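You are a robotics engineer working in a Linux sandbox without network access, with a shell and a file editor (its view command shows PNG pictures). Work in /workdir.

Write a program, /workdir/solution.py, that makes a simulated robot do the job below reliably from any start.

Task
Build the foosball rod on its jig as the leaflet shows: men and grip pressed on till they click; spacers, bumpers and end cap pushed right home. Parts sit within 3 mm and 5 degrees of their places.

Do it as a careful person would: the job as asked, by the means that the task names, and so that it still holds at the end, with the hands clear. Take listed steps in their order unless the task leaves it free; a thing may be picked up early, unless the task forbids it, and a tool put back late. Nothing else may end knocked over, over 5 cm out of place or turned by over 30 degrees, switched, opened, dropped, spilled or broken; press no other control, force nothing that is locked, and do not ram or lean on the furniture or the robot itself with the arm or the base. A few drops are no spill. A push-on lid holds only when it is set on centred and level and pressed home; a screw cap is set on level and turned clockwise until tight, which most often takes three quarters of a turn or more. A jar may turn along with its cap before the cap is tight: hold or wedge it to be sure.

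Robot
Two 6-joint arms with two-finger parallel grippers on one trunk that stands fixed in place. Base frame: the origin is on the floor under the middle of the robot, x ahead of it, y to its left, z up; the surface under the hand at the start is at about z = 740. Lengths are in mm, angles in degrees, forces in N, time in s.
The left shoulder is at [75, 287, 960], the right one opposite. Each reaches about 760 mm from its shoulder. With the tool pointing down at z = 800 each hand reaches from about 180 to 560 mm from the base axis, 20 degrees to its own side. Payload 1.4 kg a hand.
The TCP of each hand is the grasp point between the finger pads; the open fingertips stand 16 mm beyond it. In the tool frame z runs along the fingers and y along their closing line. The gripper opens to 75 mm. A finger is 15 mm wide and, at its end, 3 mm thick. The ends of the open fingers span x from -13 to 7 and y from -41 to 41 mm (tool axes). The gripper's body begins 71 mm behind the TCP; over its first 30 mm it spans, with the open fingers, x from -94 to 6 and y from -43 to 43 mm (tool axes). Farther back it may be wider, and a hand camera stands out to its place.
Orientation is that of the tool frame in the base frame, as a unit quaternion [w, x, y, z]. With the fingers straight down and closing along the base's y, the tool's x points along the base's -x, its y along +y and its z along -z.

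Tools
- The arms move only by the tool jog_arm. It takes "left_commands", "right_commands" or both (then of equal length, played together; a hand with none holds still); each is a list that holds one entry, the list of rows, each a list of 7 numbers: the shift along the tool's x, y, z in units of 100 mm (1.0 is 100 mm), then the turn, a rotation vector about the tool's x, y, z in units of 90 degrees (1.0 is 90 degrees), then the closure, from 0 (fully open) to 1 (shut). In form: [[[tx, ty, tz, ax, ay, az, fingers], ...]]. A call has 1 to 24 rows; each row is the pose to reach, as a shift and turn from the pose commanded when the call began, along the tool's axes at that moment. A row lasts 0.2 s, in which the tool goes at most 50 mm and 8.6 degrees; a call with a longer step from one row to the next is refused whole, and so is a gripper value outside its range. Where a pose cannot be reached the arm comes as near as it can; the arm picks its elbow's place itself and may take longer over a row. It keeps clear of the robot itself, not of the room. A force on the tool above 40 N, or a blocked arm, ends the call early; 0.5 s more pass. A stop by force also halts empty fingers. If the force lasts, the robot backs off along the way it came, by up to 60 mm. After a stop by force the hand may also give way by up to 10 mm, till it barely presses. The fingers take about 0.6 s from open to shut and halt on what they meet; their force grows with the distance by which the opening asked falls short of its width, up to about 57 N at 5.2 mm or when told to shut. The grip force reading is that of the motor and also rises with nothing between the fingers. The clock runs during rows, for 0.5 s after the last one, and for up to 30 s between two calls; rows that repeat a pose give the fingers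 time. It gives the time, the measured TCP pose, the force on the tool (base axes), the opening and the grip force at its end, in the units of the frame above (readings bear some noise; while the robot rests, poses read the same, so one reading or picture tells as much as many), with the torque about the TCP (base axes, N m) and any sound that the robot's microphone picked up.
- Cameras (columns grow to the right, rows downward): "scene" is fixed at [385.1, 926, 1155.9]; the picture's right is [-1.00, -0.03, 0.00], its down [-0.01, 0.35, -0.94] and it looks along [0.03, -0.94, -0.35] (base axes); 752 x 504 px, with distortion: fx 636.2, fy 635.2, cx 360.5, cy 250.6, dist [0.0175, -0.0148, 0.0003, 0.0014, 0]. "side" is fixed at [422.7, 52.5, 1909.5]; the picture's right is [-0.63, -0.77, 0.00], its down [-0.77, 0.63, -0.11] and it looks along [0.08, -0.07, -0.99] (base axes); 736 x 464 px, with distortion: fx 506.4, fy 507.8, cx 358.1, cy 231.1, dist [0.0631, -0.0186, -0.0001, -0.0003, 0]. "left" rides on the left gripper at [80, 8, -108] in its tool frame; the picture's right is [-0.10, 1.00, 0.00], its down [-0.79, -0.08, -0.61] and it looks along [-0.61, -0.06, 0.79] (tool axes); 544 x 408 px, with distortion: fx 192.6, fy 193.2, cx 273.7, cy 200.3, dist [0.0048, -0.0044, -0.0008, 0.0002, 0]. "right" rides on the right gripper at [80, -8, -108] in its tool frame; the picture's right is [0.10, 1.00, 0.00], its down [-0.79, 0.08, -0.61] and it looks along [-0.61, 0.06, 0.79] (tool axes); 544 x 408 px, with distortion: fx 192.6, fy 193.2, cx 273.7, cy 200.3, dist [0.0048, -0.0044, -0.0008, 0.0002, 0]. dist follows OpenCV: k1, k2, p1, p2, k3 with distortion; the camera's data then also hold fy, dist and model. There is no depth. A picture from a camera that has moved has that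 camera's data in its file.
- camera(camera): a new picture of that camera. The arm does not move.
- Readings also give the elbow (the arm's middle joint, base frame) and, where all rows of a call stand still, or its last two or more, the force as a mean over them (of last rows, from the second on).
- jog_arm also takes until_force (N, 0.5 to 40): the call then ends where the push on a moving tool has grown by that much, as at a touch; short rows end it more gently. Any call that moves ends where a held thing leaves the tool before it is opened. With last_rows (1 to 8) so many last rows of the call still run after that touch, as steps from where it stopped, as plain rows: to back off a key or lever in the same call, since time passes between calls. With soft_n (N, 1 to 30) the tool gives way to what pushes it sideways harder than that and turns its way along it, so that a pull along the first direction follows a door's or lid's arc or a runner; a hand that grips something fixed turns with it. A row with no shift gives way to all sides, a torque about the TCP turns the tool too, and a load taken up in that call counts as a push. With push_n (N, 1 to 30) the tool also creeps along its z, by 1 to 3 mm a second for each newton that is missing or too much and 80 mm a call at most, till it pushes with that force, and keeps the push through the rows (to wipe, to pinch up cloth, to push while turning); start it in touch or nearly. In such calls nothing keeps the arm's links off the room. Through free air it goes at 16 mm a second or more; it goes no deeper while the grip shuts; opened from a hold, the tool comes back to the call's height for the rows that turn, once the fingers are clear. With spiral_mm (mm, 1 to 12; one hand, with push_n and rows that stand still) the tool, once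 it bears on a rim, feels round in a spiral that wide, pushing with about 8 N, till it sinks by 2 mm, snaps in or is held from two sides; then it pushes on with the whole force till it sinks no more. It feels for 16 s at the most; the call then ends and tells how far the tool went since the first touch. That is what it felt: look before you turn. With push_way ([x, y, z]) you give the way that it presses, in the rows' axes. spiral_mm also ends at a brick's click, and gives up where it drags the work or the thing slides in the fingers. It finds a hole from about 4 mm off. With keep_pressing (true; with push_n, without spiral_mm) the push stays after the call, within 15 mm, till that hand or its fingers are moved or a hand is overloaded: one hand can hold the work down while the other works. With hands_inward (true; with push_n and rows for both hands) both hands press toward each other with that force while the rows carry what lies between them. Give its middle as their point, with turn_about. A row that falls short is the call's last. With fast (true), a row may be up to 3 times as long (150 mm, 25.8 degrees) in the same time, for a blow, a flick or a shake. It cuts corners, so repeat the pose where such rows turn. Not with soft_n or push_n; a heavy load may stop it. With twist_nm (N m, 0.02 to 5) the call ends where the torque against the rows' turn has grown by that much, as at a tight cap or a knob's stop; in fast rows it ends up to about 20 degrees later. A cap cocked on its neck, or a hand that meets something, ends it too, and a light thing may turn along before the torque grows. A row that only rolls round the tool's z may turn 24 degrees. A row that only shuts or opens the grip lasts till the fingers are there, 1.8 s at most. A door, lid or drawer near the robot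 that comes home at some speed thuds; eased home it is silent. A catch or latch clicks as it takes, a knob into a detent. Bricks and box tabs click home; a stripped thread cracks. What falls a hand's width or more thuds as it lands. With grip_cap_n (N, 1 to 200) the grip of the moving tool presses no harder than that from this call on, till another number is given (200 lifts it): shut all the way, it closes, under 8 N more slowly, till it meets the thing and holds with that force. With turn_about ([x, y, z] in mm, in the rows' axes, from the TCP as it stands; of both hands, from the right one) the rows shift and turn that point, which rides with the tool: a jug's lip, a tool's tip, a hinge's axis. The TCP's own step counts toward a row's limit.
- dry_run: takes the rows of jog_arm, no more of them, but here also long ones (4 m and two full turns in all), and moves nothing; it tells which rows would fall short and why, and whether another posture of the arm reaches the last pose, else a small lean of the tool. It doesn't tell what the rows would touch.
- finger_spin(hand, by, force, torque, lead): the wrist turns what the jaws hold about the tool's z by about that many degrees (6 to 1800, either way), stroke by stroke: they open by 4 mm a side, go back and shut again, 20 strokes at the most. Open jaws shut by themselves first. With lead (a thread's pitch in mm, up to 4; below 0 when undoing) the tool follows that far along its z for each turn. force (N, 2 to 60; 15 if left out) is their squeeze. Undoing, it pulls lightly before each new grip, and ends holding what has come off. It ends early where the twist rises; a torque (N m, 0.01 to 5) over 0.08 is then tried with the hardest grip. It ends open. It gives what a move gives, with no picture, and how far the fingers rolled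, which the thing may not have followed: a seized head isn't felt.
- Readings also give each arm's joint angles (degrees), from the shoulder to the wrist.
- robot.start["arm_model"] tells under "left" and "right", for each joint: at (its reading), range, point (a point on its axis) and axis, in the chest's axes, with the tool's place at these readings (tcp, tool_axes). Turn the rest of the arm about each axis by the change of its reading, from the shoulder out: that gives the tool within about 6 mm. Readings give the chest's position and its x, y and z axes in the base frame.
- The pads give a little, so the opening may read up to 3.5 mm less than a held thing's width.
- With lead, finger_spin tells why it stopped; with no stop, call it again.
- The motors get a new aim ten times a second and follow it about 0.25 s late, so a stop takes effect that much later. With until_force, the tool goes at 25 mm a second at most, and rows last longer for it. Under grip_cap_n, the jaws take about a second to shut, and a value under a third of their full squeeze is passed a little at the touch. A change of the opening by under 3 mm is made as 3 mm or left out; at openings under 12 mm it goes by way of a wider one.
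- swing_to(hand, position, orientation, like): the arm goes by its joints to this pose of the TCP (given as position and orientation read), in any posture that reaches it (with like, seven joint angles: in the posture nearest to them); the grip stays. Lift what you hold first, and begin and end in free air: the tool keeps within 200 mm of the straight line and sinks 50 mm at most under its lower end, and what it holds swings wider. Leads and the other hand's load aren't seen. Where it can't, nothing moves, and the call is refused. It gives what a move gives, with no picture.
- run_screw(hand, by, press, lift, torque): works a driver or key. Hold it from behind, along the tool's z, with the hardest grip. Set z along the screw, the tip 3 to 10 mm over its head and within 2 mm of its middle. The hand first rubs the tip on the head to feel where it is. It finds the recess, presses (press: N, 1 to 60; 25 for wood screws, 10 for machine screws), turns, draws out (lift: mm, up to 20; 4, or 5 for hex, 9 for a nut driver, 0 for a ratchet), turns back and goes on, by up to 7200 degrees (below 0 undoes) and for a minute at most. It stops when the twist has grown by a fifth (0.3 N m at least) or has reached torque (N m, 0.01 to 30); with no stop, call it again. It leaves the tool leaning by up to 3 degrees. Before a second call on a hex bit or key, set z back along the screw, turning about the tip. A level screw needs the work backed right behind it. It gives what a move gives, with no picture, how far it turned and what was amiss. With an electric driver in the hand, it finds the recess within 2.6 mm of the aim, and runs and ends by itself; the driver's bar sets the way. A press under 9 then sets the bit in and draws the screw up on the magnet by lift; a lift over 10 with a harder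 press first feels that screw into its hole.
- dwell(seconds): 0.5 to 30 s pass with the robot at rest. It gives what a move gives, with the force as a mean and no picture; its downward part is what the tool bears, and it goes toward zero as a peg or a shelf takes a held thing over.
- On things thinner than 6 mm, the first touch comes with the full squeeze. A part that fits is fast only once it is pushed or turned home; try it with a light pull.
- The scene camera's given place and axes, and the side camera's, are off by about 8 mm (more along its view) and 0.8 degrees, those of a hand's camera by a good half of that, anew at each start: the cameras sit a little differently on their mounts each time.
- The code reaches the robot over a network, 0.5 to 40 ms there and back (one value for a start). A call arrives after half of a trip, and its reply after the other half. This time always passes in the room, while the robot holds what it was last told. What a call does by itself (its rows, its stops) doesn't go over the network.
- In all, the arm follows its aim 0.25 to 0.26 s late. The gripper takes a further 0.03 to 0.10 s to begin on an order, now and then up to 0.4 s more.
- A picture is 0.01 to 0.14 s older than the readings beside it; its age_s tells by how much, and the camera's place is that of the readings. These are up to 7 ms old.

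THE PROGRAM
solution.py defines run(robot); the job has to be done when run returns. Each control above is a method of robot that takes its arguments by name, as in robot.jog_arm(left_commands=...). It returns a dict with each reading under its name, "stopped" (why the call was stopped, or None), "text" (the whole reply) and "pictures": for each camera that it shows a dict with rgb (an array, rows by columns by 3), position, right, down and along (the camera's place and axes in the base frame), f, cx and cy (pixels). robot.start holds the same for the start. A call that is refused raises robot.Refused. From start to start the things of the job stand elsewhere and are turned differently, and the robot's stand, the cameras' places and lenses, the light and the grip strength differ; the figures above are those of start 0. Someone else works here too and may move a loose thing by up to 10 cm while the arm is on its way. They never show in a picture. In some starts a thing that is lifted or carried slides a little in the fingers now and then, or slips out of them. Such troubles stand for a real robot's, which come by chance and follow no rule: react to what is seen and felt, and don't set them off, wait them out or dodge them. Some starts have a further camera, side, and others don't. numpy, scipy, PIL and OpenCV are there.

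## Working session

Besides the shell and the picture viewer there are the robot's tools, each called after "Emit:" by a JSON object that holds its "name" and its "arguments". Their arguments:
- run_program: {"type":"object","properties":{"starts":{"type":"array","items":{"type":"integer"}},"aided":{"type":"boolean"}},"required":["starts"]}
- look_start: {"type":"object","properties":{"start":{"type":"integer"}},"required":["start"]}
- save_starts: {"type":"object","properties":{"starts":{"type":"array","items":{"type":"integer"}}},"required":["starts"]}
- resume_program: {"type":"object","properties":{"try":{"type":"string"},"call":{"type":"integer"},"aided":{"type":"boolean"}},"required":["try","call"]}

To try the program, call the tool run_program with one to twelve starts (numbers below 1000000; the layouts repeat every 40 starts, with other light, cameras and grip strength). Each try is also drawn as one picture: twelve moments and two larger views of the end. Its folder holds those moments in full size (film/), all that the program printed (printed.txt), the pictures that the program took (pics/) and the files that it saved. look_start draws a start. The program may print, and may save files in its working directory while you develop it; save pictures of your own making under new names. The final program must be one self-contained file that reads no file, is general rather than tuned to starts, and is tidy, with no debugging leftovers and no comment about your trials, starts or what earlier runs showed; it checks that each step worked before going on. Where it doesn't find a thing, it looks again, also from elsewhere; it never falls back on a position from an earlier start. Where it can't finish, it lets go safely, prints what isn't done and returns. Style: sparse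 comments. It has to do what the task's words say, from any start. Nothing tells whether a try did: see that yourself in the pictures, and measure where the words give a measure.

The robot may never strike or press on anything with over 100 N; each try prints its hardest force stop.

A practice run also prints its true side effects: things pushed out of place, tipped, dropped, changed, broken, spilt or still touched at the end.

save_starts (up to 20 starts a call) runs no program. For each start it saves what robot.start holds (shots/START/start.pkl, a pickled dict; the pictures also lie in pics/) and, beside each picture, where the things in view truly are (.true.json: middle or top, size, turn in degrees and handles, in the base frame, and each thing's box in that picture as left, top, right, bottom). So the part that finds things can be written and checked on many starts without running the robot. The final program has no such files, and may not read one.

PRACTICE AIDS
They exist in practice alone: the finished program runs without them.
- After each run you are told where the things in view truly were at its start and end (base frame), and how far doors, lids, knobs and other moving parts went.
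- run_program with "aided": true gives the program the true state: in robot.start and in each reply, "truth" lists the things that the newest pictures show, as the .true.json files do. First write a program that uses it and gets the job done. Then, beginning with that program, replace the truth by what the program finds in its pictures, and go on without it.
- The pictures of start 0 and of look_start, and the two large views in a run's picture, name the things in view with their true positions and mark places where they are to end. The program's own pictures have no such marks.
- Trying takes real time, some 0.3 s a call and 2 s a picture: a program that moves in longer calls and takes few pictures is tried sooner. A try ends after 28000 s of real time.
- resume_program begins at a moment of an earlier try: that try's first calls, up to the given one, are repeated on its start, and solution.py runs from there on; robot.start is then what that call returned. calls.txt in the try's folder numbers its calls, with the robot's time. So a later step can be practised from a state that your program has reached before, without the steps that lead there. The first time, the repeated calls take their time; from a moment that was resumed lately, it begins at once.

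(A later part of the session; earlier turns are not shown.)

```bash
cd /workdir; cat src/a_base.py src/b_vision.py src/c_shapes.py
```

```text
"""Builds the foosball rod on its jig with two soft arms, guided by edge fits of known shapes."""
import functools
import itertools

import cv2
import numpy as np
from scipy import ndimage
from scipy.linalg import block_diag
from scipy.optimize import linear_sum_assignment
from scipy.spatial import ConvexHull
from scipy.spatial.transform import Rotation

EX, EY, EZ = np.eye(3)
ORIGIN = np.zeros(3)
SIDE = {"left": 1, "right": -1}
norm = np.linalg.norm


class Trouble(Exception):
    """A step did not go as it should."""


# ---------------------------------------------------------------- poses (mm, degrees; also in stacks)

def turn(vector):
    vector = np.radians(np.asarray(vector, float))
    return Rotation.from_rotvec(vector.reshape(-1, 3)).as_matrix().reshape(vector.shape + (3,))


def rotvec(R):
    return np.degrees(Rotation.from_matrix(R[..., :3, :3].reshape(-1, 3, 3)).as_rotvec()).reshape(R.shape[:-2] + (3,))


def pose(p=ORIGIN, R=np.eye(3)):
    p = np.asarray(p, float)
    M = np.zeros(np.broadcast_shapes(p.shape[:-1], R.shape[:-2]) + (4, 4))
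    M[..., :3, :3], M[..., :3, 3], M[..., 3, 3] = R[..., :3, :3], p, 1
    return M


def spin(axis, angle):
    return pose(R=turn(np.multiply.outer(angle, axis)))


def rx(angle):
    return spin(EX, angle)


def ry(angle):
    return spin(EY, angle)


def rz(angle):
    return spin(EZ, angle)


def place(M):
    return M[..., :3, 3]


def inv(M):
    R = np.swapaxes(M[..., :3, :3], -1, -2)
    return pose(-(R @ M[..., :3, 3:])[..., 0], R)


def carry(M, points):
    points = np.asarray(points, float)
    return points @ np.swapaxes(M[..., :3, :3], -1, -2) + (place(M) if points.ndim == 1 else place(M)[..., None, :])


def shifted(M, d):
    return pose(place(M) + d, M)


def twist(x, centre):
    """The motion that shifts by x[:3] and turns by x[3:] about centre."""
    R = turn(x[..., 3:6])
    return pose(centre + x[..., :3] - R @ centre, R)


def gap(A, B):
    """Shift and turn, in world axes, that take pose B to pose A."""
    return np.concatenate([place(A) - place(B), rotvec(A @ inv(B))], -1)


def nudged(M, x):
    x = np.asarray(x, float)
    return pose(place(M) + x[..., :3], turn(x[..., 3:]) @ M[..., :3, :3])


def unit(v):
    return v / np.maximum(norm(v, axis=-1, keepdims=True), 1e-9)


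def angle(x, y):
    return np.degrees(np.arctan2(y, x))


def wrap(a):
    return (a + 180) % 360 - 180


def cos(a):
    return np.cos(np.radians(a))


def sin(a):
    return np.sin(np.radians(a))


def spread(shift, tilt, axes=np.eye(3)):
    """Covariance of a twist from its standard deviations along the given axes."""
    A = np.kron(np.eye(2), axes[:3, :3])
    return A @ np.diag(np.r_[np.broadcast_to(shift, 3), np.broadcast_to(tilt, 3)] ** 2) @ A.T


def grid(*axes):
    return np.array(list(itertools.product(*axes)), float)


DOWN = ry(180)

# ---------------------------------------------------------------- arm kinematics

LIMITS = np.array([[-140, 140], [-80, 112], [20, 170], [-86, 86], [6, 174], [-116, 116]])


def links(q, s):
    """Frames of the six joints and of the tool, in the base frame; s is 1 for the left arm, -1 for the right."""
    q = np.moveaxis(q, -1, 0)
    steps = (pose([60, 300 * s, 960], rz(-s * q[0])), pose([20, 0, 0], ry(q[1])), pose([0, 0, 264], ry(q[2] - 90)),
             pose([245, 0, 60], ry(q[3])), pose([74, 0, 0], rz(s * (q[4] - 90))), pose([35.3, 0, 0], rx(-s * q[5])),
             pose([131, 0, -44], ry(90)))
    return list(itertools.accumulate(steps, np.matmul))


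def joint_axes(frames, s):
    return np.stack([F[..., :3, :3] @ a for F, a in zip(frames, (-s * EZ, EY, EY, EY, s * EZ, -s * EX))], -2)


def joints(M, s):
    """Joint angles, elbow up, for a tool pose, and the mm of reach to spare."""
    wx, wy, wz = np.moveaxis(carry(M, [-44, 0, -166.3]) - [60, 300 * s, 960], -1, 0)
    yaw = angle(wx, wy)
    R = rz(-yaw) @ M
    pitch, swing = angle(R[..., 0, 2], -R[..., 2, 2]), np.degrees(np.arcsin(np.clip(R[..., 1, 2], -1, 1)))
    x, z = np.hypot(wx, wy) - 20 - 74 * cos(pitch), wz + 74 * sin(pitch)
    d, fore = np.hypot(x, z), np.hypot(245, 60)
    bend = np.degrees(np.arccos(np.clip((d * d - 264 ** 2 - fore ** 2) / (2 * 264 * fore), -1, 1)))
    shoulder = angle(z, x) - angle(264 + fore * cos(bend), fore * sin(bend))
    elbow = bend + angle(245, 60)
    R = rz(-swing) @ ry(-pitch) @ R
    return np.stack([-s * yaw, shoulder, elbow, wrap(pitch - shoulder - elbow + 90), 90 + s * swing,
                     -s * angle(R[..., 1, 1], R[..., 2, 1])], -1), 264 + fore - d


# ---------------------------------------------------------------- shapes and their edges

TABLE, WOOD, RED, WHITE, BLACK, STEEL, FINGER = range(7)
CONTRASTS = (BLACK, FINGER), (WHITE,), (RED,), (STEEL,)
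SWELL = np.array([0.4, 0.4, 0.3, 1.0])  # pixels by which blur and sheen may shift such edges


def box(x0, x1, y0, y1, z0, z1):
    return grid((x0, x1), (y0, y1), (z0, z1))


def circle(r, z, n=24):
    a = np.arange(n) * 360 / n
    return np.c_[r * cos(a), r * sin(a), np.full(n, float(z))]


def cylinder(r, z0, z1, n=24):
    return np.r_[circle(r, z0, n), circle(r, z1, n)]


class Shape:
    """Convex parts as (corners, material) and flat marks as (corners, normal, material)."""

    def __init__(self, parts, marks=(), step=1.5):
        corners, edges, self.planes = [], [], []
        count = 0
        for points, _ in parts:
            hull = ConvexHull(points)
            n = hull.equations[:, :3]
            self.planes.append(hull.equations[np.unique(np.round(hull.equations, 3) + 0.0, axis=0, return_index=True)[1]])
            for i, (simplex, others) in enumerate(zip(hull.simplices, hull.neighbors)):
                for k, j in enumerate(others):
                    if j > i and n[i] @ n[j] < 0.9995:
                        edges.append((*(np.delete(simplex, k) + count), *n[i], *n[j], -1))
            corners.append(points)
            count += len(points)
        for points, normal, material in marks:
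            edges += [(count + i, count + (i + 1) % len(points), *normal, *normal, material) for i in range(len(points))]
            corners.append(points)
            count += len(points)
        self.parts, self.material = zip(*parts)
        self.corners = np.vstack(corners)
        self.middles = np.array([(p.min(0) + p.max(0)) / 2 for p in self.parts])
        self.radii = np.array([norm(p - c, axis=1).max() for p, c in zip(self.parts, self.middles)])
        self.hull = self.corners[ConvexHull(self.corners).vertices]
        edges = np.array(edges)
        a, b = self.corners[edges[:, :2].T.astype(int)]
        pieces = np.ceil(norm(b - a, axis=1) / step).astype(int)
        which = np.repeat(np.arange(len(edges)), pieces)
        share = np.concatenate([(np.arange(k) + 0.5) / k for k in pieces])[:, None]
        self.points, self.tangents = a[which] + share * (b - a)[which], unit(b - a)[which]
        self.lengths = (norm(b - a, axis=1) / pieces)[which]
        self.n1, self.n2, self.mark = edges[which, 2:5], edges[which, 5:8], edges[which, 8].astype(int)
        self.smooth = ((self.n1 * self.n2).sum(1) > 0.86) & (self.mark < 0)
        self.lot = np.arange(len(which)) * 0.618034 % 1


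def cast(bodies, eye, rays):
    """Distance, material and normal of the first hit of each unit ray on (shape, pose) bodies."""
    best, material, normal = np.full(len(rays), np.inf), np.zeros(len(rays), int), np.tile(EZ, (len(rays), 1))
    for shape, M in bodies:
        start, local = (eye - place(M)) @ M[:3, :3], rays @ M[:3, :3]
        to = shape.middles - start
        near = (to ** 2).sum(1) - np.maximum(local @ to.T, 0) ** 2 < shape.radii ** 2
        for k in np.flatnonzero(near.any(0)):
            i, planes = np.flatnonzero(near[:, k]), shape.planes[k]
            slope = local[i] @ planes[:, :3].T + 1e-12
            t = -(planes[:, :3] @ start + planes[:, 3]) / slope
            entries = np.where(slope < 0, t, -np.inf)
            entry = entries.max(1)
            hit = (entry > 0) & (entry < np.where(slope > 0, t, np.inf).min(1)) & (entry < best[i])
            i = i[hit]
            best[i], material[i], normal[i] = entry[hit], shape.material[k], planes[entries[hit].argmax(1), :3] @ M[:3, :3].T
    return best, material, normal


class View:
    """A picture with its lens, the camera's pose, the bodies in its way and the channels in which edges are sought."""

    def __init__(self, picture):
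        self.rgb = picture["rgb"]
        self.f = np.array([picture["f"], picture.get("fy", picture["f"])])
        self.c = np.array([picture["cx"], picture["cy"]])
        self.dist = np.asarray(picture.get("dist", np.zeros(5)), float)
        u, _, v = np.linalg.svd(np.array([picture["right"], picture["down"], picture["along"]]).T)
        self.pose = pose(picture["position"], u @ v)
        self.size = np.array(self.rgb.shape[1::-1])
        self.hand = []
        r, g, b = np.moveaxis(cv2.GaussianBlur(self.rgb.astype(np.float32), (0, 0), 0.6), 2, 0)
        self.light = (r + g + b) / 3
        level = np.percentile(self.light, 70)
        self.bright = np.log(self.light + 0.6 * level)
        self.red = (r - 1.6 * g + 0.6 * b) / (r + 0.15 * level)
        self.warm = (r - b) / (self.light + 0.4 * level)
        self.blue = np.log(b + 0.6 * level)
        gx, gy = (cv2.Sobel(self.bright, cv2.CV_32F, *d) / 8 for d in ((1, 0), (0, 1)))
        self.grain = [cv2.GaussianBlur(c / (gx * gx + gy * gy + 0.02 ** 2), (0, 0), 1.5) for c in (gx * gx - gy * gy, 2 * gx * gy)]

    @property
    def eye(self):
        return place(self.pose)

    def free(self):
        """1 at the pixels that the hand doesn't hide."""
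        return 1 - cv2.dilate(self.outline(self.hand), np.ones((5, 5))).astype(np.float32)

    def project(self, points):
        p = (points - self.eye) @ self.pose[:3, :3]
        z = np.maximum(p[..., 2], 1e-3)
        x, y = np.clip(p[..., 0] / z, -2.5, 2.5), np.clip(p[..., 1] / z, -2.5, 2.5)
        k1, k2, p1, p2, k3 = self.dist
        s = np.minimum(x * x + y * y, 1.1 * ((self.size / self.f / 2) ** 2).sum())
        radial = 1 + s * (k1 + s * (k2 + s * k3))
        return np.stack([x * radial + 2 * p1 * x * y + p2 * (s + 2 * x * x),
                         y * radial + 2 * p2 * x * y + p1 * (s + 2 * y * y)], -1) * self.f + self.c

    def rays(self, pixels):
        K = np.array([[self.f[0], 0, self.c[0]], [0, self.f[1], self.c[1]], [0, 0, 1]])
        xy = cv2.undistortPoints(np.asarray(pixels, float).reshape(-1, 1, 2), K, self.dist)[:, 0]
        return unit(np.c_[xy, np.ones(len(xy))]) @ self.pose[:3, :3].T

    def on_plane(self, pixels, z):
        d = self.rays(pixels)
        return self.eye + d * ((z - self.eye[2]) / np.minimum(d[:, 2], -1e-3))[:, None]

    def inside(self, pixels, margin=2):
        return ((pixels > margin) & (pixels < self.size - 1 - margin)).all(-1)

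    def sample(self, channel, pixels):
        count = pixels.size // 2
        rows = np.resize(pixels.astype(np.float32), (count // 1024 + 1, 1024, 2))
        values = cv2.remap(channel, rows, None, cv2.INTER_LINEAR, borderMode=cv2.BORDER_REPLICATE)
        return values.ravel()[:count].reshape(pixels.shape[:-1])

    def lined_up(self, pixels, across):
        """From -1 to 1, how well the picture's lines at those pixels have the given normals."""
        u, v = np.moveaxis(across, -1, 0)
        a, b = (self.sample(channel, pixels) for channel in self.grain)
        return (a * (u * u - v * v) + b * 2 * u * v) * self.inside(pixels)

    def outline(self, bodies):
        """The pixels that the bodies cover."""
        mask = np.zeros(self.rgb.shape[:2], np.uint8)
        for shape, M in bodies:
            for part in shape.parts:
                points = carry(M, part)
                if ((points - self.eye) @ self.pose[:3, 2]).min() > 1:
                    cv2.fillConvexPoly(mask, cv2.convexHull(np.round(self.project(points) * 8).astype(np.int32)), 1, shift=3)
        return mask


class Edges:
    """The visible edge points of some bodies, with the material on either side of each."""

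    def __init__(self, view, bodies, others=(), spacing=2.5, most=900):
        eye, found = view.eye, []
        for shape, M in bodies:
            to_eye = carry(inv(M), eye) - shape.points
            a, b = (shape.n1 * to_eye).sum(1) > 0, (shape.n2 * to_eye).sum(1) > 0
            i = np.flatnonzero(np.where(shape.smooth, a != b, a | b))
            p = carry(M, shape.points[i])
            uv = view.project(p)
            along = view.project(p + 0.2 * shape.tangents[i] @ M[:3, :3].T) - uv
            size = norm(along, axis=1) * 5 * shape.lengths[i]
            keep = view.inside(uv) & ((p - eye) @ view.pose[:3, 2] > 15)
            found.append(np.c_[p, uv, unit(along), shape.lot[i] / (size + 1e-9), shape.mark[i]][keep])
        found = np.vstack(found)
        found = found[found[:, 7] < 1 / spacing]
        found = found[np.argsort(found[:, 7])[:most * 4]]
        everything = [*bodies, *others, *view.hand]
        depth = norm(found[:, :3] - eye, axis=1)
        found = found[cast(everything, eye, unit(found[:, :3] - eye))[0] > depth - 0.35][:int(most * 1.5)]
        uv, across, mark = found[:, 3:5], found[:, [6, 5]] * [1, -1], found[:, 8].astype(int)
        sides, keep = np.zeros((len(found), 2), int), np.zeros(len(found), bool)
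        if len(found):
            (t0, m0, n0), (t1, m1, n1) = (cast(everything, eye, view.rays(uv + s * across)) for s in (-0.8, 0.8))
            jump = np.abs(np.minimum(t0, 1e4) - np.minimum(t1, 1e4)) > 0.06 * norm(found[:, :3] - eye, axis=1)
            # Marks run anticlockwise round their normal, which tells the side they lie on.
            sides = np.c_[m0, np.where(mark >= 0, mark, m1)]
            keep = (m0 != m1) | ((n0 * n1).sum(1) < 0.85) | jump | (mark >= 0)
            keep &= ~np.isin(sides, (BLACK, FINGER)).all(1)
        keep &= np.cumsum(keep) <= most
        self.view, self.points, self.uv, self.across, self.sides = view, found[keep, :3], uv[keep], across[keep], sides[keep]

    def slopes(self, centre):
        """Pixels that each point moves across its edge per unit of twist about centre."""
        view = self.view
        p = carry(inv(view.pose), self.points)
        n = self.across * view.f
        g = np.c_[n, -(n * p[:, :2]).sum(1) / p[:, 2]] / p[:, 2:] @ view.pose[:3, :3].T
        return np.c_[g, np.radians(np.cross(self.points - centre, g))]

    def swells(self):
        """Pixels that each point moves when the thing of each contrast looks a pixel fatter than it is."""
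        side = np.stack([np.isin(self.sides, materials).astype(int) @ [1, -1] for materials in CONTRASTS], 1)
        return side * (np.cumsum(side != 0, 1) == 1)

    def strengths(self, offsets):
        """How much like its edge the picture is at each of the half-pixel offsets across it."""
        view = self.view
        t = np.r_[offsets[0] - 0.5, offsets, offsets[-1] + 0.5]
        pixels = self.uv[:, None] + t[:, None] * self.across[:, None]
        along = self.across[:, None, ::-1] * [1, -1]

        def rise(channel, rows):
            v = sum(view.sample(channel, pixels[rows] + k * along[rows]) for k in (-1, 0, 1)) / 3
            return v[:, 2:] - v[:, :-2]

        out = np.zeros((len(pixels), len(offsets)), np.float32)
        sides = self.swells()
        for side, channel, scale in zip(sides.T, (view.bright, view.blue, view.red, view.warm), (0.07, -0.1, -0.05, 0.06)):
            rows = side != 0
            if rows.any():
                out[rows] = np.maximum(rise(channel, rows) * side[rows, None] / scale, 0)
        rows = ~sides.any(1)
        if rows.any():
            out[rows] = np.abs(rise(view.bright, rows)) / 0.035
        return out * view.inside(pixels[:, 1:-1], 0)


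def peaks(edges, reach=4):
    """Offsets and weights of the edge-like peaks across each point, of no weight where there is none."""
    t = np.arange(-reach - 0.5, reach + 1, 0.5)
    s = np.vstack([e.strengths(t) for e in edges])
    a, b, c = s[:, :-2], s[:, 1:-1], s[:, 2:]
    top = (b > a) & (b >= c) & (b > 0.2)
    return t[1:-1] + 0.25 * (a - c) / np.minimum(a - 2 * b + c, -1e-6) * top, top * b ** 2 / (1 + b ** 1.5)


def search(edges, J, cov, rng):
    """The twist within the prior that lays most edge points on edges, by narrowing random trials."""
    some = rng.permutation(len(J))[:400]
    root = np.linalg.cholesky(cov + 1e-8 * np.eye(6))
    J = (J[some] @ root).astype(np.float32)
    wide = np.percentile(norm(J, axis=1), 80)
    if wide < 0.7:
        return np.zeros(6)
    reach = min(np.ceil(3 * wide) + 2, 70)
    t = np.arange(-reach, reach + 0.5, 0.5)
    s = np.vstack([e.strengths(t) for e in edges])[some] ** 2
    s = s / (1 + s)
    s = s - ndimage.uniform_filter1d(s, 31, axis=1, mode="nearest") * 0.7
    rows = np.arange(len(s)) * len(t)
    trials, scale = rng.standard_normal((4000, 6)) * 1.2, 1.0
    for _ in range(9):
        scale *= 0.6
        blur = max(1.0, wide * scale * 0.6)
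        smooth = ndimage.gaussian_filter1d(s, blur, axis=1, mode="constant").ravel() * blur ** 0.5
        at = np.clip((trials.astype(np.float32) @ J.T - t[0]) * 2 + 0.5, 0, len(t) - 1).astype(np.int32)
        best = trials[np.argsort(0.4 * (trials ** 2).sum(1) - smooth[at + rows].sum(1))[:40]]
        if wide * scale < 0.3:
            break
        a, b, c = best[rng.integers(40, size=(3, 1200))]
        trials = np.r_[best, a + (b - c) * 0.5 + rng.standard_normal((1200, 6)) * scale * 0.3]
    return root @ best[0]


class Fit:
    """Moves bodies as one, within a prior on their twist about centre, till their edges match the views."""

    def __init__(self, views, bodies, centre, cov, others=(), riders=(), most=900, seek=True):
        rng = np.random.default_rng(0)
        prior = np.linalg.inv(cov + 1e-8 * np.eye(6))
        x, swell, info, left = np.zeros(6), np.zeros(4), prior, cov
        for stage in range(0 if seek else 2, 4):
            M = twist(x, centre)
            edges = [Edges(view, [(s, M @ P) for s, P in bodies], [*others, *((s, M @ P) for s, P in riders)], most=most)
                     for view in views]
            J = np.vstack([e.slopes(centre + x[:3]) for e in edges])
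            self.count, self.score = len(J), 0.0
            if self.count < 12:
                break
            if stage < 2:
                x = x + search(edges, J, left, rng)
                left = np.linalg.inv(prior + J.T @ J / len(J) / 2.5 ** 2)
                continue
            offsets, weights = peaks(edges)
            J, d = np.c_[J, np.vstack([e.swells() for e in edges])], np.r_[np.zeros(6), swell]
            for sigma in (1.5, 1.2, 0.9, 0.7) if stage == 2 else (0.8, 0.6, 0.6):
                w = weights * np.exp(-0.5 * ((offsets - (J @ d)[:, None]) / sigma) ** 2)
                aim, w = (w * offsets).sum(1) / (w.sum(1) + 1e-9), w.sum(1) / (w.sum(1) + 0.35)
                # Neighbouring points err together, so many of them count for few.
                k = w / (0.8 ** 2 + 0.002 * len(w))
                info = block_diag(prior, np.diag(SWELL ** -2)) + J.T @ (J * k[:, None])
                d = np.linalg.solve(info, J.T @ (k * aim) - np.r_[prior @ x, np.zeros(4)])
            x, swell, self.score = x + d[:6], d[6:], w.mean()
        self.x, self.move, self.cov = x, twist(x, centre), np.linalg.inv(info)[:6, :6]
        self.swell = swell  #D
        self.surprise = float(np.sqrt(x @ prior @ x))


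def best_fit(views, bodies, centre, cov, others=(), most=500):
    """The better of a fit close to where the bodies are thought to be and one after a search."""
    return max((Fit(views, bodies, centre, cov * share, others, most=most) for share in (0.25, 1)), key=lambda fit: fit.score)


# ---------------------------------------------------------------- the things, in the jig's frame
# Its origin is on the table under the middle nest; x points to the men's heads and y along the rod.

TABLE_EDGE = -246
NESTS = np.arange(-240.0, 241, 120)
AXIS = 47.4
ROD_END = 465.0
ROD_REST = pose([84, 0, 30])
ENDS = {"left": "cap", "right": "grip"}
HOMES = {"spacer": 260, "bumper": 275, "cap": 456, "grip": 441.5}
CRADLES = {"spacer": (-185, 365, 28.6), "bumper": (-185, 420, 29), "cap": (-121, 395, 28.2), "grip": (-121, 395, 30.6)}


def jig_shape():
    parts = [box(-85.1, 49.1, -279.8, 279.8, 0, 11.1), box(74.3, 93.7, -288, 288, 0, 4)]
    screws = [(x, y, 11.4) for x in (-70.4, 34.4) for y in (-180, 180)]
    for y in NESTS:
        nest = [box(-21.2, 19.1, -14.9, 14.9, 11, 33.4), box(-72, -60.3, -10.9, 10.9, 11, 40.2),
                box(-24.1, -21.2, -19, 19, 11, 36.5), box(19.1, 21.9, -19, 19, 11, 36.5)]
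        nest += [box(*x, s * 16.2, s * 19, 11, 36.5) for x in ((-21.2, -12.7), (12.1, 19.1)) for s in (-1, 1)]
        parts += [p + [0, y, 0] for p in nest]
    for s in (-1, 1):
        parts.append(box(-197.3, -110.6, s * 350.3, s * 439.8, 0, 3.3))
        screws += [(-155.4, s * y, 3.6) for y in (365, 425)]
        for t in (-1, 1):
            parts += [box(84 + t * 7.7, 84 + t * 19.4, s * 288, s * 312, 0, 30.4),
                      box(-185 + t * 8, -185 + t * 10.5, s * 356.5, s * 373.5, 3.3, 17.6),
                      box(-185 + t * 8, -185 + t * 10.5, s * 406.3, s * 433.7, 3.3, 17.6),
                      box(-121 + t * 7, -121 + t * 9.5, 379, 411, 3.3, 17.6) if s > 0 else
                      box(-121 + t * 7.5, -121 + t * 10, -438.5, -351, 3.3, 16.3)]
    return Shape([(p, WOOD) for p in parts], [(circle(3.3, 0, 12) + at, EZ, STEEL) for at in screws])


def rod_shape():
    parts = [(carry(rx(-90), cylinder(7.95, y, y + 155)), STEEL) for y in np.arange(-ROD_END, ROD_END, 155)]
    pin = np.r_[cylinder(2, -10.5, 10.5, 12), cylinder(0.8, -12.5, 12.5, 12)]
    return Shape(parts + [(pin + [0, y, 0], BLACK) for y in NESTS])


def shell_shape(striped):
    """Half a man, lying as it is fitted, with its origin where the rod's axis will pass."""
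    arc = [(8.27 * cos(a), -8.27 * sin(a)) for a in (0, 30, 60, 90)]
    sections = []
    for s, end in ((-1, -20.05), (1, 18.2)):
        sections.append([(end, 0), (s * 8.27, 0), (s * 8.27, -14), (end, -14)])
        sections += [[(s * x0, z0), (s * x1, z1), (s * x1, -14), (s * x0, -14)] for (x0, z0), (x1, z1) in zip(arc, arc[1:])]
    parts = [np.array([(x, y, z) for x, z in section for y in (-15.07, 15.07)]) for section in sections]
    head = np.vstack([circle(cos(e), -sin(e), 20) for e in (0, 22, 45, 67)] + [-EZ])
    parts += [np.r_[grid([-20.05], (-11.8, 11.8), (-8.8, 0)), grid([-55.6], (-7.4, 7.4), (-5.5, 0))],
              box(-75.8, -55.6, -10.8, 10.8, -6.3, 0), box(18.2, 24, -5.1, 5.1, -4.6, 0), head * [10.7, 10.7, 8.5] + [29.9, 0, 0]]
    marks = [(circle(2.5, -8, 12), EZ, BLACK), (circle(2.5, -14, 12)[::-1], -EZ, BLACK)]
    if striped:
        marks += [(grid(x, (-13.9, 13.9), [-14])[[0, 1, 3, 2]], -EZ, WHITE) for x in ((-15.2, -7.6), (6.75, 14.4))]
    M = rx(180 * striped)
    return Shape([(carry(M, p), RED) for p in parts], [(carry(M, p), carry(M, n), m) for p, n, m in marks])


def tube_shape(radius, half, material, bore=0, back=0.0, front=0.0, squash=1.0):
    """A ring or sleeve with its mouth toward z, chamfered at the back and the front and squashed along its y."""
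    outer = np.array([circle(radius - back, -half), circle(radius, back - half), circle(radius, half - front), circle(radius - front, half)])
    inner = cylinder(bore, -half, half).reshape(2, 24, 3)
    parts = [np.r_[outer[:, np.arange(k, k + 3) % 24].reshape(-1, 3), inner[:, [k, (k + 2) % 24]].reshape(-1, 3)]
             for k in range(0, 24, 2)] if bore else [outer.reshape(-1, 3)]
    shape = Shape([(p * [1, squash, 1], material) for p in parts])
    shape.radius, shape.half, shape.bore = radius, half, bore
    return shape


JIG, ROD = jig_shape(), rod_shape()
TUBES = {"spacer": (13.5, 5, WHITE, 8.5), "bumper": (13.6, 10, BLACK, 8.3, 1.2, 1.2),
         "cap": (12.4, 13, BLACK, 0, 2.2), "grip": (16.1, 57, BLACK, 0, 3.5)}
SHAPES = {"rod": ROD, "plain": shell_shape(False), "striped": shell_shape(True), **{k: tube_shape(*v) for k, v in TUBES.items()}}
FOOT, HEAD = -75.8, 40.6
MIDDLES = {"plain": np.array([-17.6, 0, -7]), "striped": np.array([-17.6, 0, 7])}

# Sections of a finger in the tool's frame: z, x of its back edge, thickness.
SECTIONS = np.array([[16, -6.2, 1.7], [-13, -27.2, 7], [-48, -48, 21.6]])


def finger_shape(s):
    cuts = [np.array([(7, 0.2, z), (x, 0.2, z), (7, t, z), (x, t if z > 0 else t / 2, z)]) * [1, s, 1] for z, x, t in SECTIONS]
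    return Shape([(np.r_[a, b], FINGER) for a, b in zip(cuts, cuts[1:])])


FINGERS = {s: finger_shape(s) for s in (-1, 1)}
SLIDER = Shape([(box(-70, 7, -14, 14, -75, -48), FINGER)])
PALM = Shape([(box(-94, 7, -43, 43, -101, -65), FINGER)])


def hand_bodies(M, width):
    """The two fingers, then the rest of the gripper."""
    return ([(FINGERS[s], M @ pose([0, s * width / 2, 0])) for s in (-1, 1)]
            + [(SLIDER, M @ pose([0, s * (width / 2 + 13.5), 0])) for s in (-1, 1)] + [(PALM, M)])
```

```bash
cd /workdir; cat src/d_arm.py src/e_plan.py
```

```text
# ---------------------------------------------------------------- one arm

# Base shift and tilt, joint offsets, joint sag, tool error, and the error that is left at this posture.
ARM_ERRORS = np.r_[25, 25, 15, 0.7, 0.7, 1.5, 1, 1, 1, 3, 3, 3, 0, 0.2, 0.3, 0.6, 0.3, 0.3,
                   1.2, 1.2, 1.2, 0.5, 0.5, 0.5, 0.9, 0.9, 0.9, 0.15, 0.15, 0.15]
STIFFNESS = np.array([80, 80, 80, 10, 10, 10])  # N m a radian
LAG = np.array([0.1, 0.38, 0.06, 0.06, 0.2, 0.1])  # degrees that friction holds each joint back


def between(A, B, count):
    """Poses on the straight way from A to B, without A."""
    return nudged(A, np.outer(np.arange(1, count + 1) / count, gap(B, A)))


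class Arm:
    """Moves a hand in the jig's frame, through a model of its readings' errors that pictures keep up to date."""

    def __init__(self, robot, name):
        self.robot, self.name, self.s = robot, name, SIDE[name]
        self.base, self.errors, self.cov = np.eye(4), np.zeros(30), np.diag(ARM_ERRORS ** 2)
        self.read(robot.start)
        self.aim, self.seen_at = self.reading, self.q
        self.opening, self.load = self.width, 0.0
        self.held = self.taken = self.in_hand = None
        self.stay()
        self.told_mount = inv(self.reading) @ View(robot.start["pictures"][name]).pose
        self.mount, self.mount_cov = self.told_mount, spread(4, 0.45)

    def read(self, reply):
        w, *xyz = reply[self.name + "_orientation"]
        self.reading = pose(reply[self.name + "_position"], Rotation.from_quat([*xyz, w]).as_matrix())
        self.width = reply[self.name + "_gripper_width"]
        self.force = self.base[:3, :3] @ reply.get(self.name + "_mean force", reply[self.name + "_ft_force"])

    @property
    def q(self):
        return joints(self.reading, self.s)[0]

    @property
    def tool(self):
        return self.model(self.q, self.errors)

    @property
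    def outward(self):
        """The level direction from the shoulder to the hand."""
        return unit((place(self.goal) - carry(self.base, [60, 300 * self.s, 960])) * [1, 1, 0])

    def sag(self, q):
        """The lever of the hand's weight about each joint."""
        frames = links(q, self.s)
        levers = carry(frames[-1], [-40, 0, -90])[..., None, :] - np.stack([place(F) for F in frames[:6]], -2)
        return (np.cross(EZ, levers) * joint_axes(frames, self.s)).sum(-1) / 150

    def ends(self, x):
        return self.base @ twist(x[..., :6], np.array([60, 300 * self.s, 960])), twist(x[..., 18:24], ORIGIN)

    def model(self, q, x):
        base, tip = self.ends(x)
        return nudged(base @ links(q + x[..., 6:12] + x[..., 12:18] * self.sag(q), self.s)[-1] @ tip, x[..., 24:])

    def solve(self, M):
        """The joint readings at which the tool is truly at M, and the reach to spare."""
        base, tip = self.ends(self.errors)
        q, spare = joints(inv(base) @ nudged(M, -self.errors[24:]) @ inv(tip), self.s)
        q = q - self.errors[6:12]
        return q - self.errors[12:18] * self.sag(q), spare

    def strain(self, M):
        """A cost that grows near the arm's limits and is infinite beyond them."""
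        q, spare = self.solve(M)
        room = np.minimum(q - LIMITS[:, 0], LIMITS[:, 1] - q).min(-1)
        return np.where((room > 0) & (spare > 6), 8 / (spare + 1e-3) + 1 / (room + 1), np.inf)

    # -------- sight

    def view(self):
        view = View(self.robot.camera(camera=self.name)["pictures"][self.name])
        self.reading = view.pose @ inv(self.told_mount)
        return view

    def find_fingers(self, view, width):
        view.pose, bodies = self.mount, hand_bodies(np.eye(4), width)
        fit = Fit([view], bodies[:2], ORIGIN, self.mount_cov, bodies[2:])
        if fit.score > 0.35:
            self.mount, self.mount_cov = inv(fit.move) @ self.mount, fit.cov + spread(0.3, 0.05)

    def pose_view(self, view, q, width):
        tool = self.model(q, self.errors)
        view.pose, view.hand = tool @ self.mount, hand_bodies(tool, width)
        return tool

    def locate(self, view, q, width, landmarks, others):
        """Corrects the model by how the landmarks lie in a picture taken at the joint readings q."""
        keep = np.r_[np.ones(24), np.full(6, 0.9 * np.exp(-norm(q - self.seen_at) / 25))]
        self.errors, self.seen_at = self.errors * keep, q
        self.cov = self.cov * np.outer(keep, keep) + np.diag(ARM_ERRORS ** 2 * (1 - keep ** 2))
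        tool = self.pose_view(view, q, width)
        H = gap(tool, self.model(q, self.errors + np.eye(30) * 0.01)).T / 0.01
        S = H @ self.cov @ H.T
        fit = Fit([view], landmarks, place(tool), S * 1.5, riders=others)
        if fit.score > 0.3:
            gain = self.cov @ H.T @ np.linalg.inv(S)
            for _ in range(3):
                self.errors = self.errors + gain @ gap(self.model(q, self.errors), inv(fit.move) @ tool)
            self.cov = self.cov - gain @ (S - fit.cov / 1.5) @ gain.T
            self.pose_view(view, q, width)
        return fit

    # -------- motion

    def give(self, q, force):
        """How far beyond q the soft joints have to be sent for the tool to press with that force."""
        frames = links(q, self.s)
        point = place(self.in_hand) if self.held and self.held.kind != "rod" else ORIGIN
        levers = carry(frames[-1], point)[..., None, :] - np.stack([place(F) for F in frames[:6]], -2)
        force = np.asarray(force, float) @ self.base[:3, :3]
        return np.degrees((np.cross(levers, force[..., None, :]) * joint_axes(frames, self.s)).sum(-1) / 1000 / STIFFNESS)

    def strength(self, M, way):
        """The force that way with which the tool can press at M before the arm counts as blocked."""
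        return 16.3 / np.abs(self.give(self.solve(M)[0], way)).max(-1)

    def orders(self, poses, force=ORIGIN):
        """The joint angles to ask for on the way through the poses."""
        q = np.clip(self.solve(np.array(poses))[0], *(LIMITS + [-1, 1]).T)
        leads = []
        for step in np.diff(np.r_[[self.asked], q], axis=0):
            self.heading = np.clip(self.heading + step / 0.15, -1, 1)
            leads.append(self.heading * LAG)
        self.goal, self.asked = poses[-1], q[-1]
        return q + leads + self.give(q, force + EZ * self.load) + self.trim

    def inch(self, shifts, point=ORIGIN):
        """Changes of the joint angles that shift a point of the tool a little without the shoulder, which sticks most."""
        tip, q = pose(point), self.q
        J = gap(self.model(q + np.eye(6) * 0.01, self.errors) @ tip, self.tool @ tip).T * [[100], [100], [100], [120], [120], [120]]
        return shifts @ np.linalg.solve(J.T @ J + np.diag([0.1, 900, 0.1, 0.1, 0.1, 0.1]), J[:3].T).T

    def way(self, M, step=12):
        """Poses on the straight way from where the hand was last sent to M."""
        d = gap(M, self.goal)
        return [*between(self.goal, M, int(max(norm(d[:3]) / step, norm(d[3:]) / 6)) + 1), M]

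    def follow(self, poses, force=ORIGIN, wobble=0, **options):
        return play({self: self.orders(poses, force) + wobble}, **options)

    def slide(self, M, step=12, force=ORIGIN):
        return self.follow(self.way(M, step), force)

    def grip(self, opening, force=200):
        return grip([self], opening, force)

    def stay(self):
        """Takes the place where the hand is as the one where it should be."""
        self.goal, self.asked, self.heading, self.trim = self.tool, self.q, np.zeros(6), np.zeros(6)


def play(tracks, **options):
    """Plays joint angles, as many for each arm, as rows. Returns the last reply."""
    arms = list(tracks)
    rows, last = [], np.array([arm.aim for arm in arms])
    for aims in np.stack([links(np.array(tracks[arm]), arm.s)[-1] for arm in arms], 1):
        step = gap(aims, last)
        count = int(max(norm(step[:, :3], axis=1).max() / 47, norm(step[:, 3:], axis=1).max() / 8.3)) + 1
        rows += [nudged(last, step * (k + 1) / count) for k in range(count)]
        last = aims
    for i in range(0, len(rows), 24):
        commands = {}
        for k, arm in enumerate(arms):
            steps = inv(arm.aim) @ np.array(rows[i:i + 24])[:, k]
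            closure = np.full(len(steps), np.clip(1 - arm.opening / 75, 0, 1))
            commands[arm.name + "_commands"] = [np.c_[place(steps) / 100, rotvec(steps) / 90, closure].tolist()]
        reply = arms[0].robot.jog_arm(**commands, **options)
        for arm, aim in zip(arms, rows[i:i + 24][-1]):
            arm.read(reply)
            arm.aim = aim
            if reply["stopped"]:
                arm.aim = arm.reading
                arm.stay()
        if reply["stopped"]:
            print("  STOP", reply["stopped"][:150])  #D
            break
    return reply


def grip(arms, opening, force=200):
    for arm in arms:
        arm.opening = opening
    return play({arm: [joints(arm.aim, arm.s)[0]] for arm in arms}, grip_cap_n=force)


def move(goals, step=12, force=ORIGIN):
    """Takes the hands straight to their goals, in step with each other."""
    count = max(len(arm.way(M, step)) for arm, M in goals.items()) - 1
    return play({arm: arm.orders([*between(arm.goal, M, count), M], force) for arm, M in goals.items()})


def settle(goals, within, tries=4, point=ORIGIN):
    """Edges the hands on till that point of each is within so many mm, along each axis, of where its goal has it."""
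    if max(norm(gap(M, arm.goal) * [1, 1, 1, 3, 3, 3]) for arm, M in goals.items()) > 5:
        move(goals, 6)
    for arm, M in goals.items():
        q = arm.solve(M)[0]
        arm.goal, arm.asked, arm.trim = M, q, arm.trim + arm.asked - q
    for k in range(tries + 1):
        misses = np.array([carry(M, point) - carry(arm.tool, point) for arm, M in goals.items()])
        if k == tries or norm(misses / within, axis=1).max() < 1:
            break
        for arm, miss in zip(goals, misses):
            arm.trim = np.clip(arm.trim + arm.inch(np.clip(miss, -5, 5) * (0.8 if k == 0 else 0.6), point), -5, 5)
        play({arm: arm.orders([M]) for arm, M in goals.items()})
    print("    settle", k, misses.round(1).tolist())  #D
    if np.abs(misses).max() > 14:
        raise Trouble("the hand doesn't get where it should")


# ---------------------------------------------------------------- room for the hand

PIVOT = np.array([0, 0, 9.0])  # where the pads bear on a held thing


def skin(corners, step):
    """Points on the faces of an axis-parallel box."""
    low, high = corners.min(0), corners.max(0)
    points = grid(*(np.linspace(a, b, int((b - a) / step) + 2) for a, b in zip(low, high)))
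    return points[((points == low) | (points == high)).any(1)]


def finger_points(width):
    z, share, s, outer = grid((16, 13, 9, 4, -2, -9, -17, -27, -37, -47, -58), np.linspace(0, 1, 7), (-1, 1), (0, 1)).T
    back, thick = -6.2 - 1.19 * (16 - z), 1.7 + 0.275 * (16 - z)
    return np.c_[7 + share * (back - 7), s * (width / 2 + outer * thick), z]


def body_points(width):
    wide = max(43, width / 2 + 27)
    return np.r_[skin(box(-94, 7, -wide, wide, -101, -62), 22), skin(box(68, 94, -20, 20, -122, -95), 14),
                 skin(box(-80, -8, -35, 35, -200, -120), 45)]


class Relief:
    """The heights of the table and what stands on it, on a millimetre grid, with the leaflet as a slope behind the jig."""

    CORNER = np.array([-400, -760])

    def __init__(self, bodies):
        self.top, self.maps = np.zeros((1520, 760), np.float32), {}
        self.top[:, :TABLE_EDGE - 3 - self.CORNER[0]] = -200
        for p in sorted((carry(M, p) for shape, M in bodies for p in shape.parts), key=lambda p: p[:, 2].max()):
            outline = cv2.convexHull(np.round((p[:, :2] - self.CORNER) * 8).astype(np.int32))
            cv2.fillConvexPoly(self.top, outline, float(p[:, 2].max()), shift=3)
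        behind = self.top[360:-360, 145 - self.CORNER[0]:]
        behind[:] = np.maximum(behind, np.minimum(np.arange(behind.shape[1]) * 2.2, 330))

    def clearance(self, points, margin):
        """How far the lowest of the points is over whatever lies within margin mm of it."""
        if margin not in self.maps:
            form = cv2.MORPH_ELLIPSE if margin < 5 else cv2.MORPH_RECT
            self.maps[margin] = cv2.dilate(self.top, cv2.getStructuringElement(form, (2 * margin + 1,) * 2))
        x, y = (np.clip(points[..., k] - self.CORNER[k] + 0.5, 0, self.top.shape[1 - k] - 1).astype(np.int32) for k in (0, 1))
        return (points[..., 2] - self.maps[margin][y, x]).min(-1)

    def crowding(self, tools, width):
        """A cost that grows as the hand at each pose nears other things and is infinite where it would hit them."""
        fingers, body = carry(tools, finger_points(width)), carry(tools, body_points(width))
        return (np.where((self.clearance(fingers, 0) < -0.5) | (self.clearance(body, 8) < 4), np.inf, 0)
                + 0.8 * (self.clearance(fingers, 2) < -0.5) + 0.2 * (self.clearance(fingers, 4) < -0.5))


def tool_at(tip, lean, yaw=0, tilt=0):
    """Tool poses with the middle of the fingertips at tip, leaning away from the camera, tilted sideways and turned."""
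    return pose(tip, rz(yaw) @ rx(tilt) @ ry(-np.asarray(lean, float)) @ DOWN) @ pose([-0.4, 0, -16])


def upward(tool):
    """The steepest way that keeps the jaws on either side of what is between them."""
    return unit(EZ - tool[:3, 1] * tool[2, 1])


def access(arm, tools, relief, openings):
    """The cost of bringing the open hand down to each pose."""
    cost = arm.strain(tools)
    good = np.isfinite(cost)
    if good.any():
        cost[good] += arm.strain(shifted(tools[good], EZ * 40))
    openings = np.broadcast_to(openings, cost.shape)
    for opening in np.unique(openings):
        good = np.isfinite(cost) & (openings == opening)
        if good.any():
            cost[good] += relief.crowding(tools[good], opening)
    return cost


class Grasps:
    """Ways to take a thing: tool poses in its frame, costs, openings, and which of them suit its fitting."""

    def __init__(self, *families):
        columns = zip(*([tools, *np.broadcast_arrays(*rest, tools[:, 0, 0])[:3]] for tools, *rest in families))
        self.tools, self.costs, self.openings, self.final = map(np.concatenate, columns)


def shell_grasps(kind):
    """Best across the torso with the camera over the foot, clear of walls and rod; else askew, by legs or foot, or from another side."""
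    floor = MIDDLES[kind][2] - 7
    lean = np.array([0, 6, 12, 20, 28, 35, 41, 46, 50, 54, 58])
    x = -1 + 0 * lean if kind == "plain" else np.interp(lean, (0, 35, 50), (-18, -11.5, -10.5))
    tips = np.c_[x, 0 * x, floor + (1.5 if kind == "plain" else 2.5) + 6.6 * sin(lean)]
    families = [(tool_at(tips, lean), np.abs(lean - 20) / 100 + extra, opening, True) for opening, extra in ((44, 0), (37, 0.5))]
    for roll, x, width, extra in ((0, -4, 30, 0.1), (0, -36, 20, 0.8), (0, -66, 22, 1.6), (180, -4, 30, 0.6), (180, 8, 30, 0.6),
                                  (180, -66, 22, 1), (90, -4, 14, 0.6), (-90, -4, 14, 0.6)):
        for skew in (0, 20, 35, 50):
            lean, yaw, way = grid((-35, -20, -10, 0, 12, 25, 36, 45, 50), (0, 180), {-skew, skew}).T
            tips = np.c_[x + 0 * lean, 0 * lean, floor + 1.5 + 6.6 * np.abs(sin(lean))]
            opening = min(75, round((width + 16 * sin(skew)) / cos(skew) + 11))
            tools = twist(np.r_[ORIGIN, roll * EX], MIDDLES[kind]) @ tool_at(tips, lean, yaw + way)
            families.append((tools, np.abs(lean - 10) / 100 + extra + skew / 15, opening, False))
    return Grasps(*families)


def tube_grasps(kind):
    """Across the sides, at a slant to the axis that is small for fitting; else, for a ring, by its faces."""
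    shape, ways = SHAPES[kind], []
    for slant, lead, cost in ((10, 0.4, 0), (0, 0.4, 0.1), (20, 0.4, 0.1), (-15, 0.4, 1), (30, 0.4, 1), (40, 0.2, 1.2), (50, 0.2, 1.5),
                              (40, 0.7, 1.6), (50, 0.7, 1.9), (70, 0.2, 3), (90, 0.2, 3), (70, 0.9, 3.3), (90, 0.9, 3.3)):
        tip = pose([-7 * cos(slant), 0, shape.half * (1 - lead) - 6.6 * cos(slant)], ry(slant - 90))
        ways.append((tip, cost, 2 * shape.radius, slant <= 50))
        ways.append((rx(180) @ tip, cost + 0.5 * (not shape.bore), 2 * shape.radius, slant <= (50 if shape.bore else 10)))
    if shape.bore:
        ways += [(rx(flip) @ pose([-2, 0, 0], ry(-90) @ rz(90)), 3, 2 * shape.half, False) for flip in (0, 180)]
    return Grasps(*((rz(np.arange(0, 360, 15)) @ tip @ pose([-0.4, 0, -16]), cost + tight, round(width + room), suits)
                    for tip, cost, width, suits in ways for room, tight in ((14, 0), (7, 0.5))))


def as_gripped(kind, M):
    """How a thing at M in the tool's frame lies once the jaws have squared it; a tube's mouth leads and its x points to the hand."""
    if kind in MIDDLES:
        across = M[:3, 1 + np.abs(M[1, 1:3]).argmax()]
        axis = np.cross(across, EY * np.sign(across[1]))
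        M = twist(np.r_[ORIGIN, unit(axis) * np.degrees(np.arcsin(norm(axis)))], PIVOT) @ M
        return shifted(M, -EY * carry(M, MIDDLES[kind])[1])
    axis = M[:3, 2]
    if abs(axis[1]) > 0.7:
        return pose(place(M) * [1, 0, 1], np.c_[-EZ, -EX, EY])
    axis = unit(axis * [1, 0, 1])
    if SHAPES[kind].bore and axis[0] + 0.3 * axis[2] < 0:
        axis = -axis
    y = EY if axis[0] + 0.3 * axis[2] > 0 else -EY
    return pose(place(M) * [1, 0, 1], np.c_[np.cross(y, axis), y, axis])


def on_rod(s, y, roll):
    """Poses of a tube on that side of the rod, its z inward and its x leaning from upright toward the robot."""
    return pose(np.multiply.outer(y, s * EY) + AXIS * EZ, ry(-np.asarray(roll, float)) @ pose(R=np.c_[EZ, -s * EX, -s * EY]))


GRASPS = {kind: tube_grasps(kind) if kind in TUBES else shell_grasps(kind) for kind in SHAPES if kind != "rod"}
BARE = Relief([])


def hand_points(arm):
    """Points on the hand and what it holds, in the tool's frame."""
    points = [finger_points(max(arm.width, arm.opening))[::3], body_points(75)]
    return np.vstack(points + ([carry(arm.in_hand, arm.held.shape.hull)] if arm.held else []))


def route(arm, M, relief):
    """Poses that lead up, across and down to M, high enough to pass over everything."""
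    here, points = arm.goal, hand_points(arm)
    qa, qb = arm.solve(here)[0], arm.solve(M)[0]
    count = int(max(norm(place(M) - place(here)) / 40, np.abs(qb - qa).max() / 7)) + 2
    share = (0.5 - 0.5 * cos(np.arange(count + 1) * 180 / count)) * 0.4 + np.linspace(0, 0.6, count + 1)
    path = pose(place(here) + np.outer(share, place(M) - place(here)), arm.model(qa + np.outer(share, qb - qa), arm.errors))
    lack = 22 - relief.clearance(carry(path, points), 16)
    if lack.max() > 0:
        path[:, 2, 3] = np.maximum(path[:, 2, 3], (path[:, 2, 3] + lack)[lack > 0].max())
    up, down = (int(d / 22 + 0.8) for d in (path[0, 2, 3] - here[2, 3], path[-1, 2, 3] - M[2, 3]))
    return [*(between(here, path[0], up) if up else []), *path, *([path[-1], *between(path[-1], M, down)] if down else []), M, M]


def viewpoint(arm, point, distance, relief, yaws=(0, -30, 30)):
    """A tool pose whose camera sees the point from as steeply above as the arm allows."""
    lean, yaw, far = grid(np.arange(-15, 46, 7.5), yaws, (1, 1.2)).T
    R = rz(yaw) @ ry(-lean) @ DOWN
    sight = R[:, :3, :3] @ arm.mount[:3, :3] @ unit(np.array([0, -0.33, 1]))
    tools = pose(point - sight * (distance * far)[:, None] - R[:, :3, :3] @ place(arm.mount), R)
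    cost = arm.strain(tools) + np.abs(lean) / 40 + np.abs(yaw - yaws[0]) / 150 + (far - 1) * 3
    cost[relief.clearance(carry(tools, hand_points(arm)), 16) < 15] = np.inf
    return tools[cost.argmin()] if np.isfinite(cost.min()) else None
```

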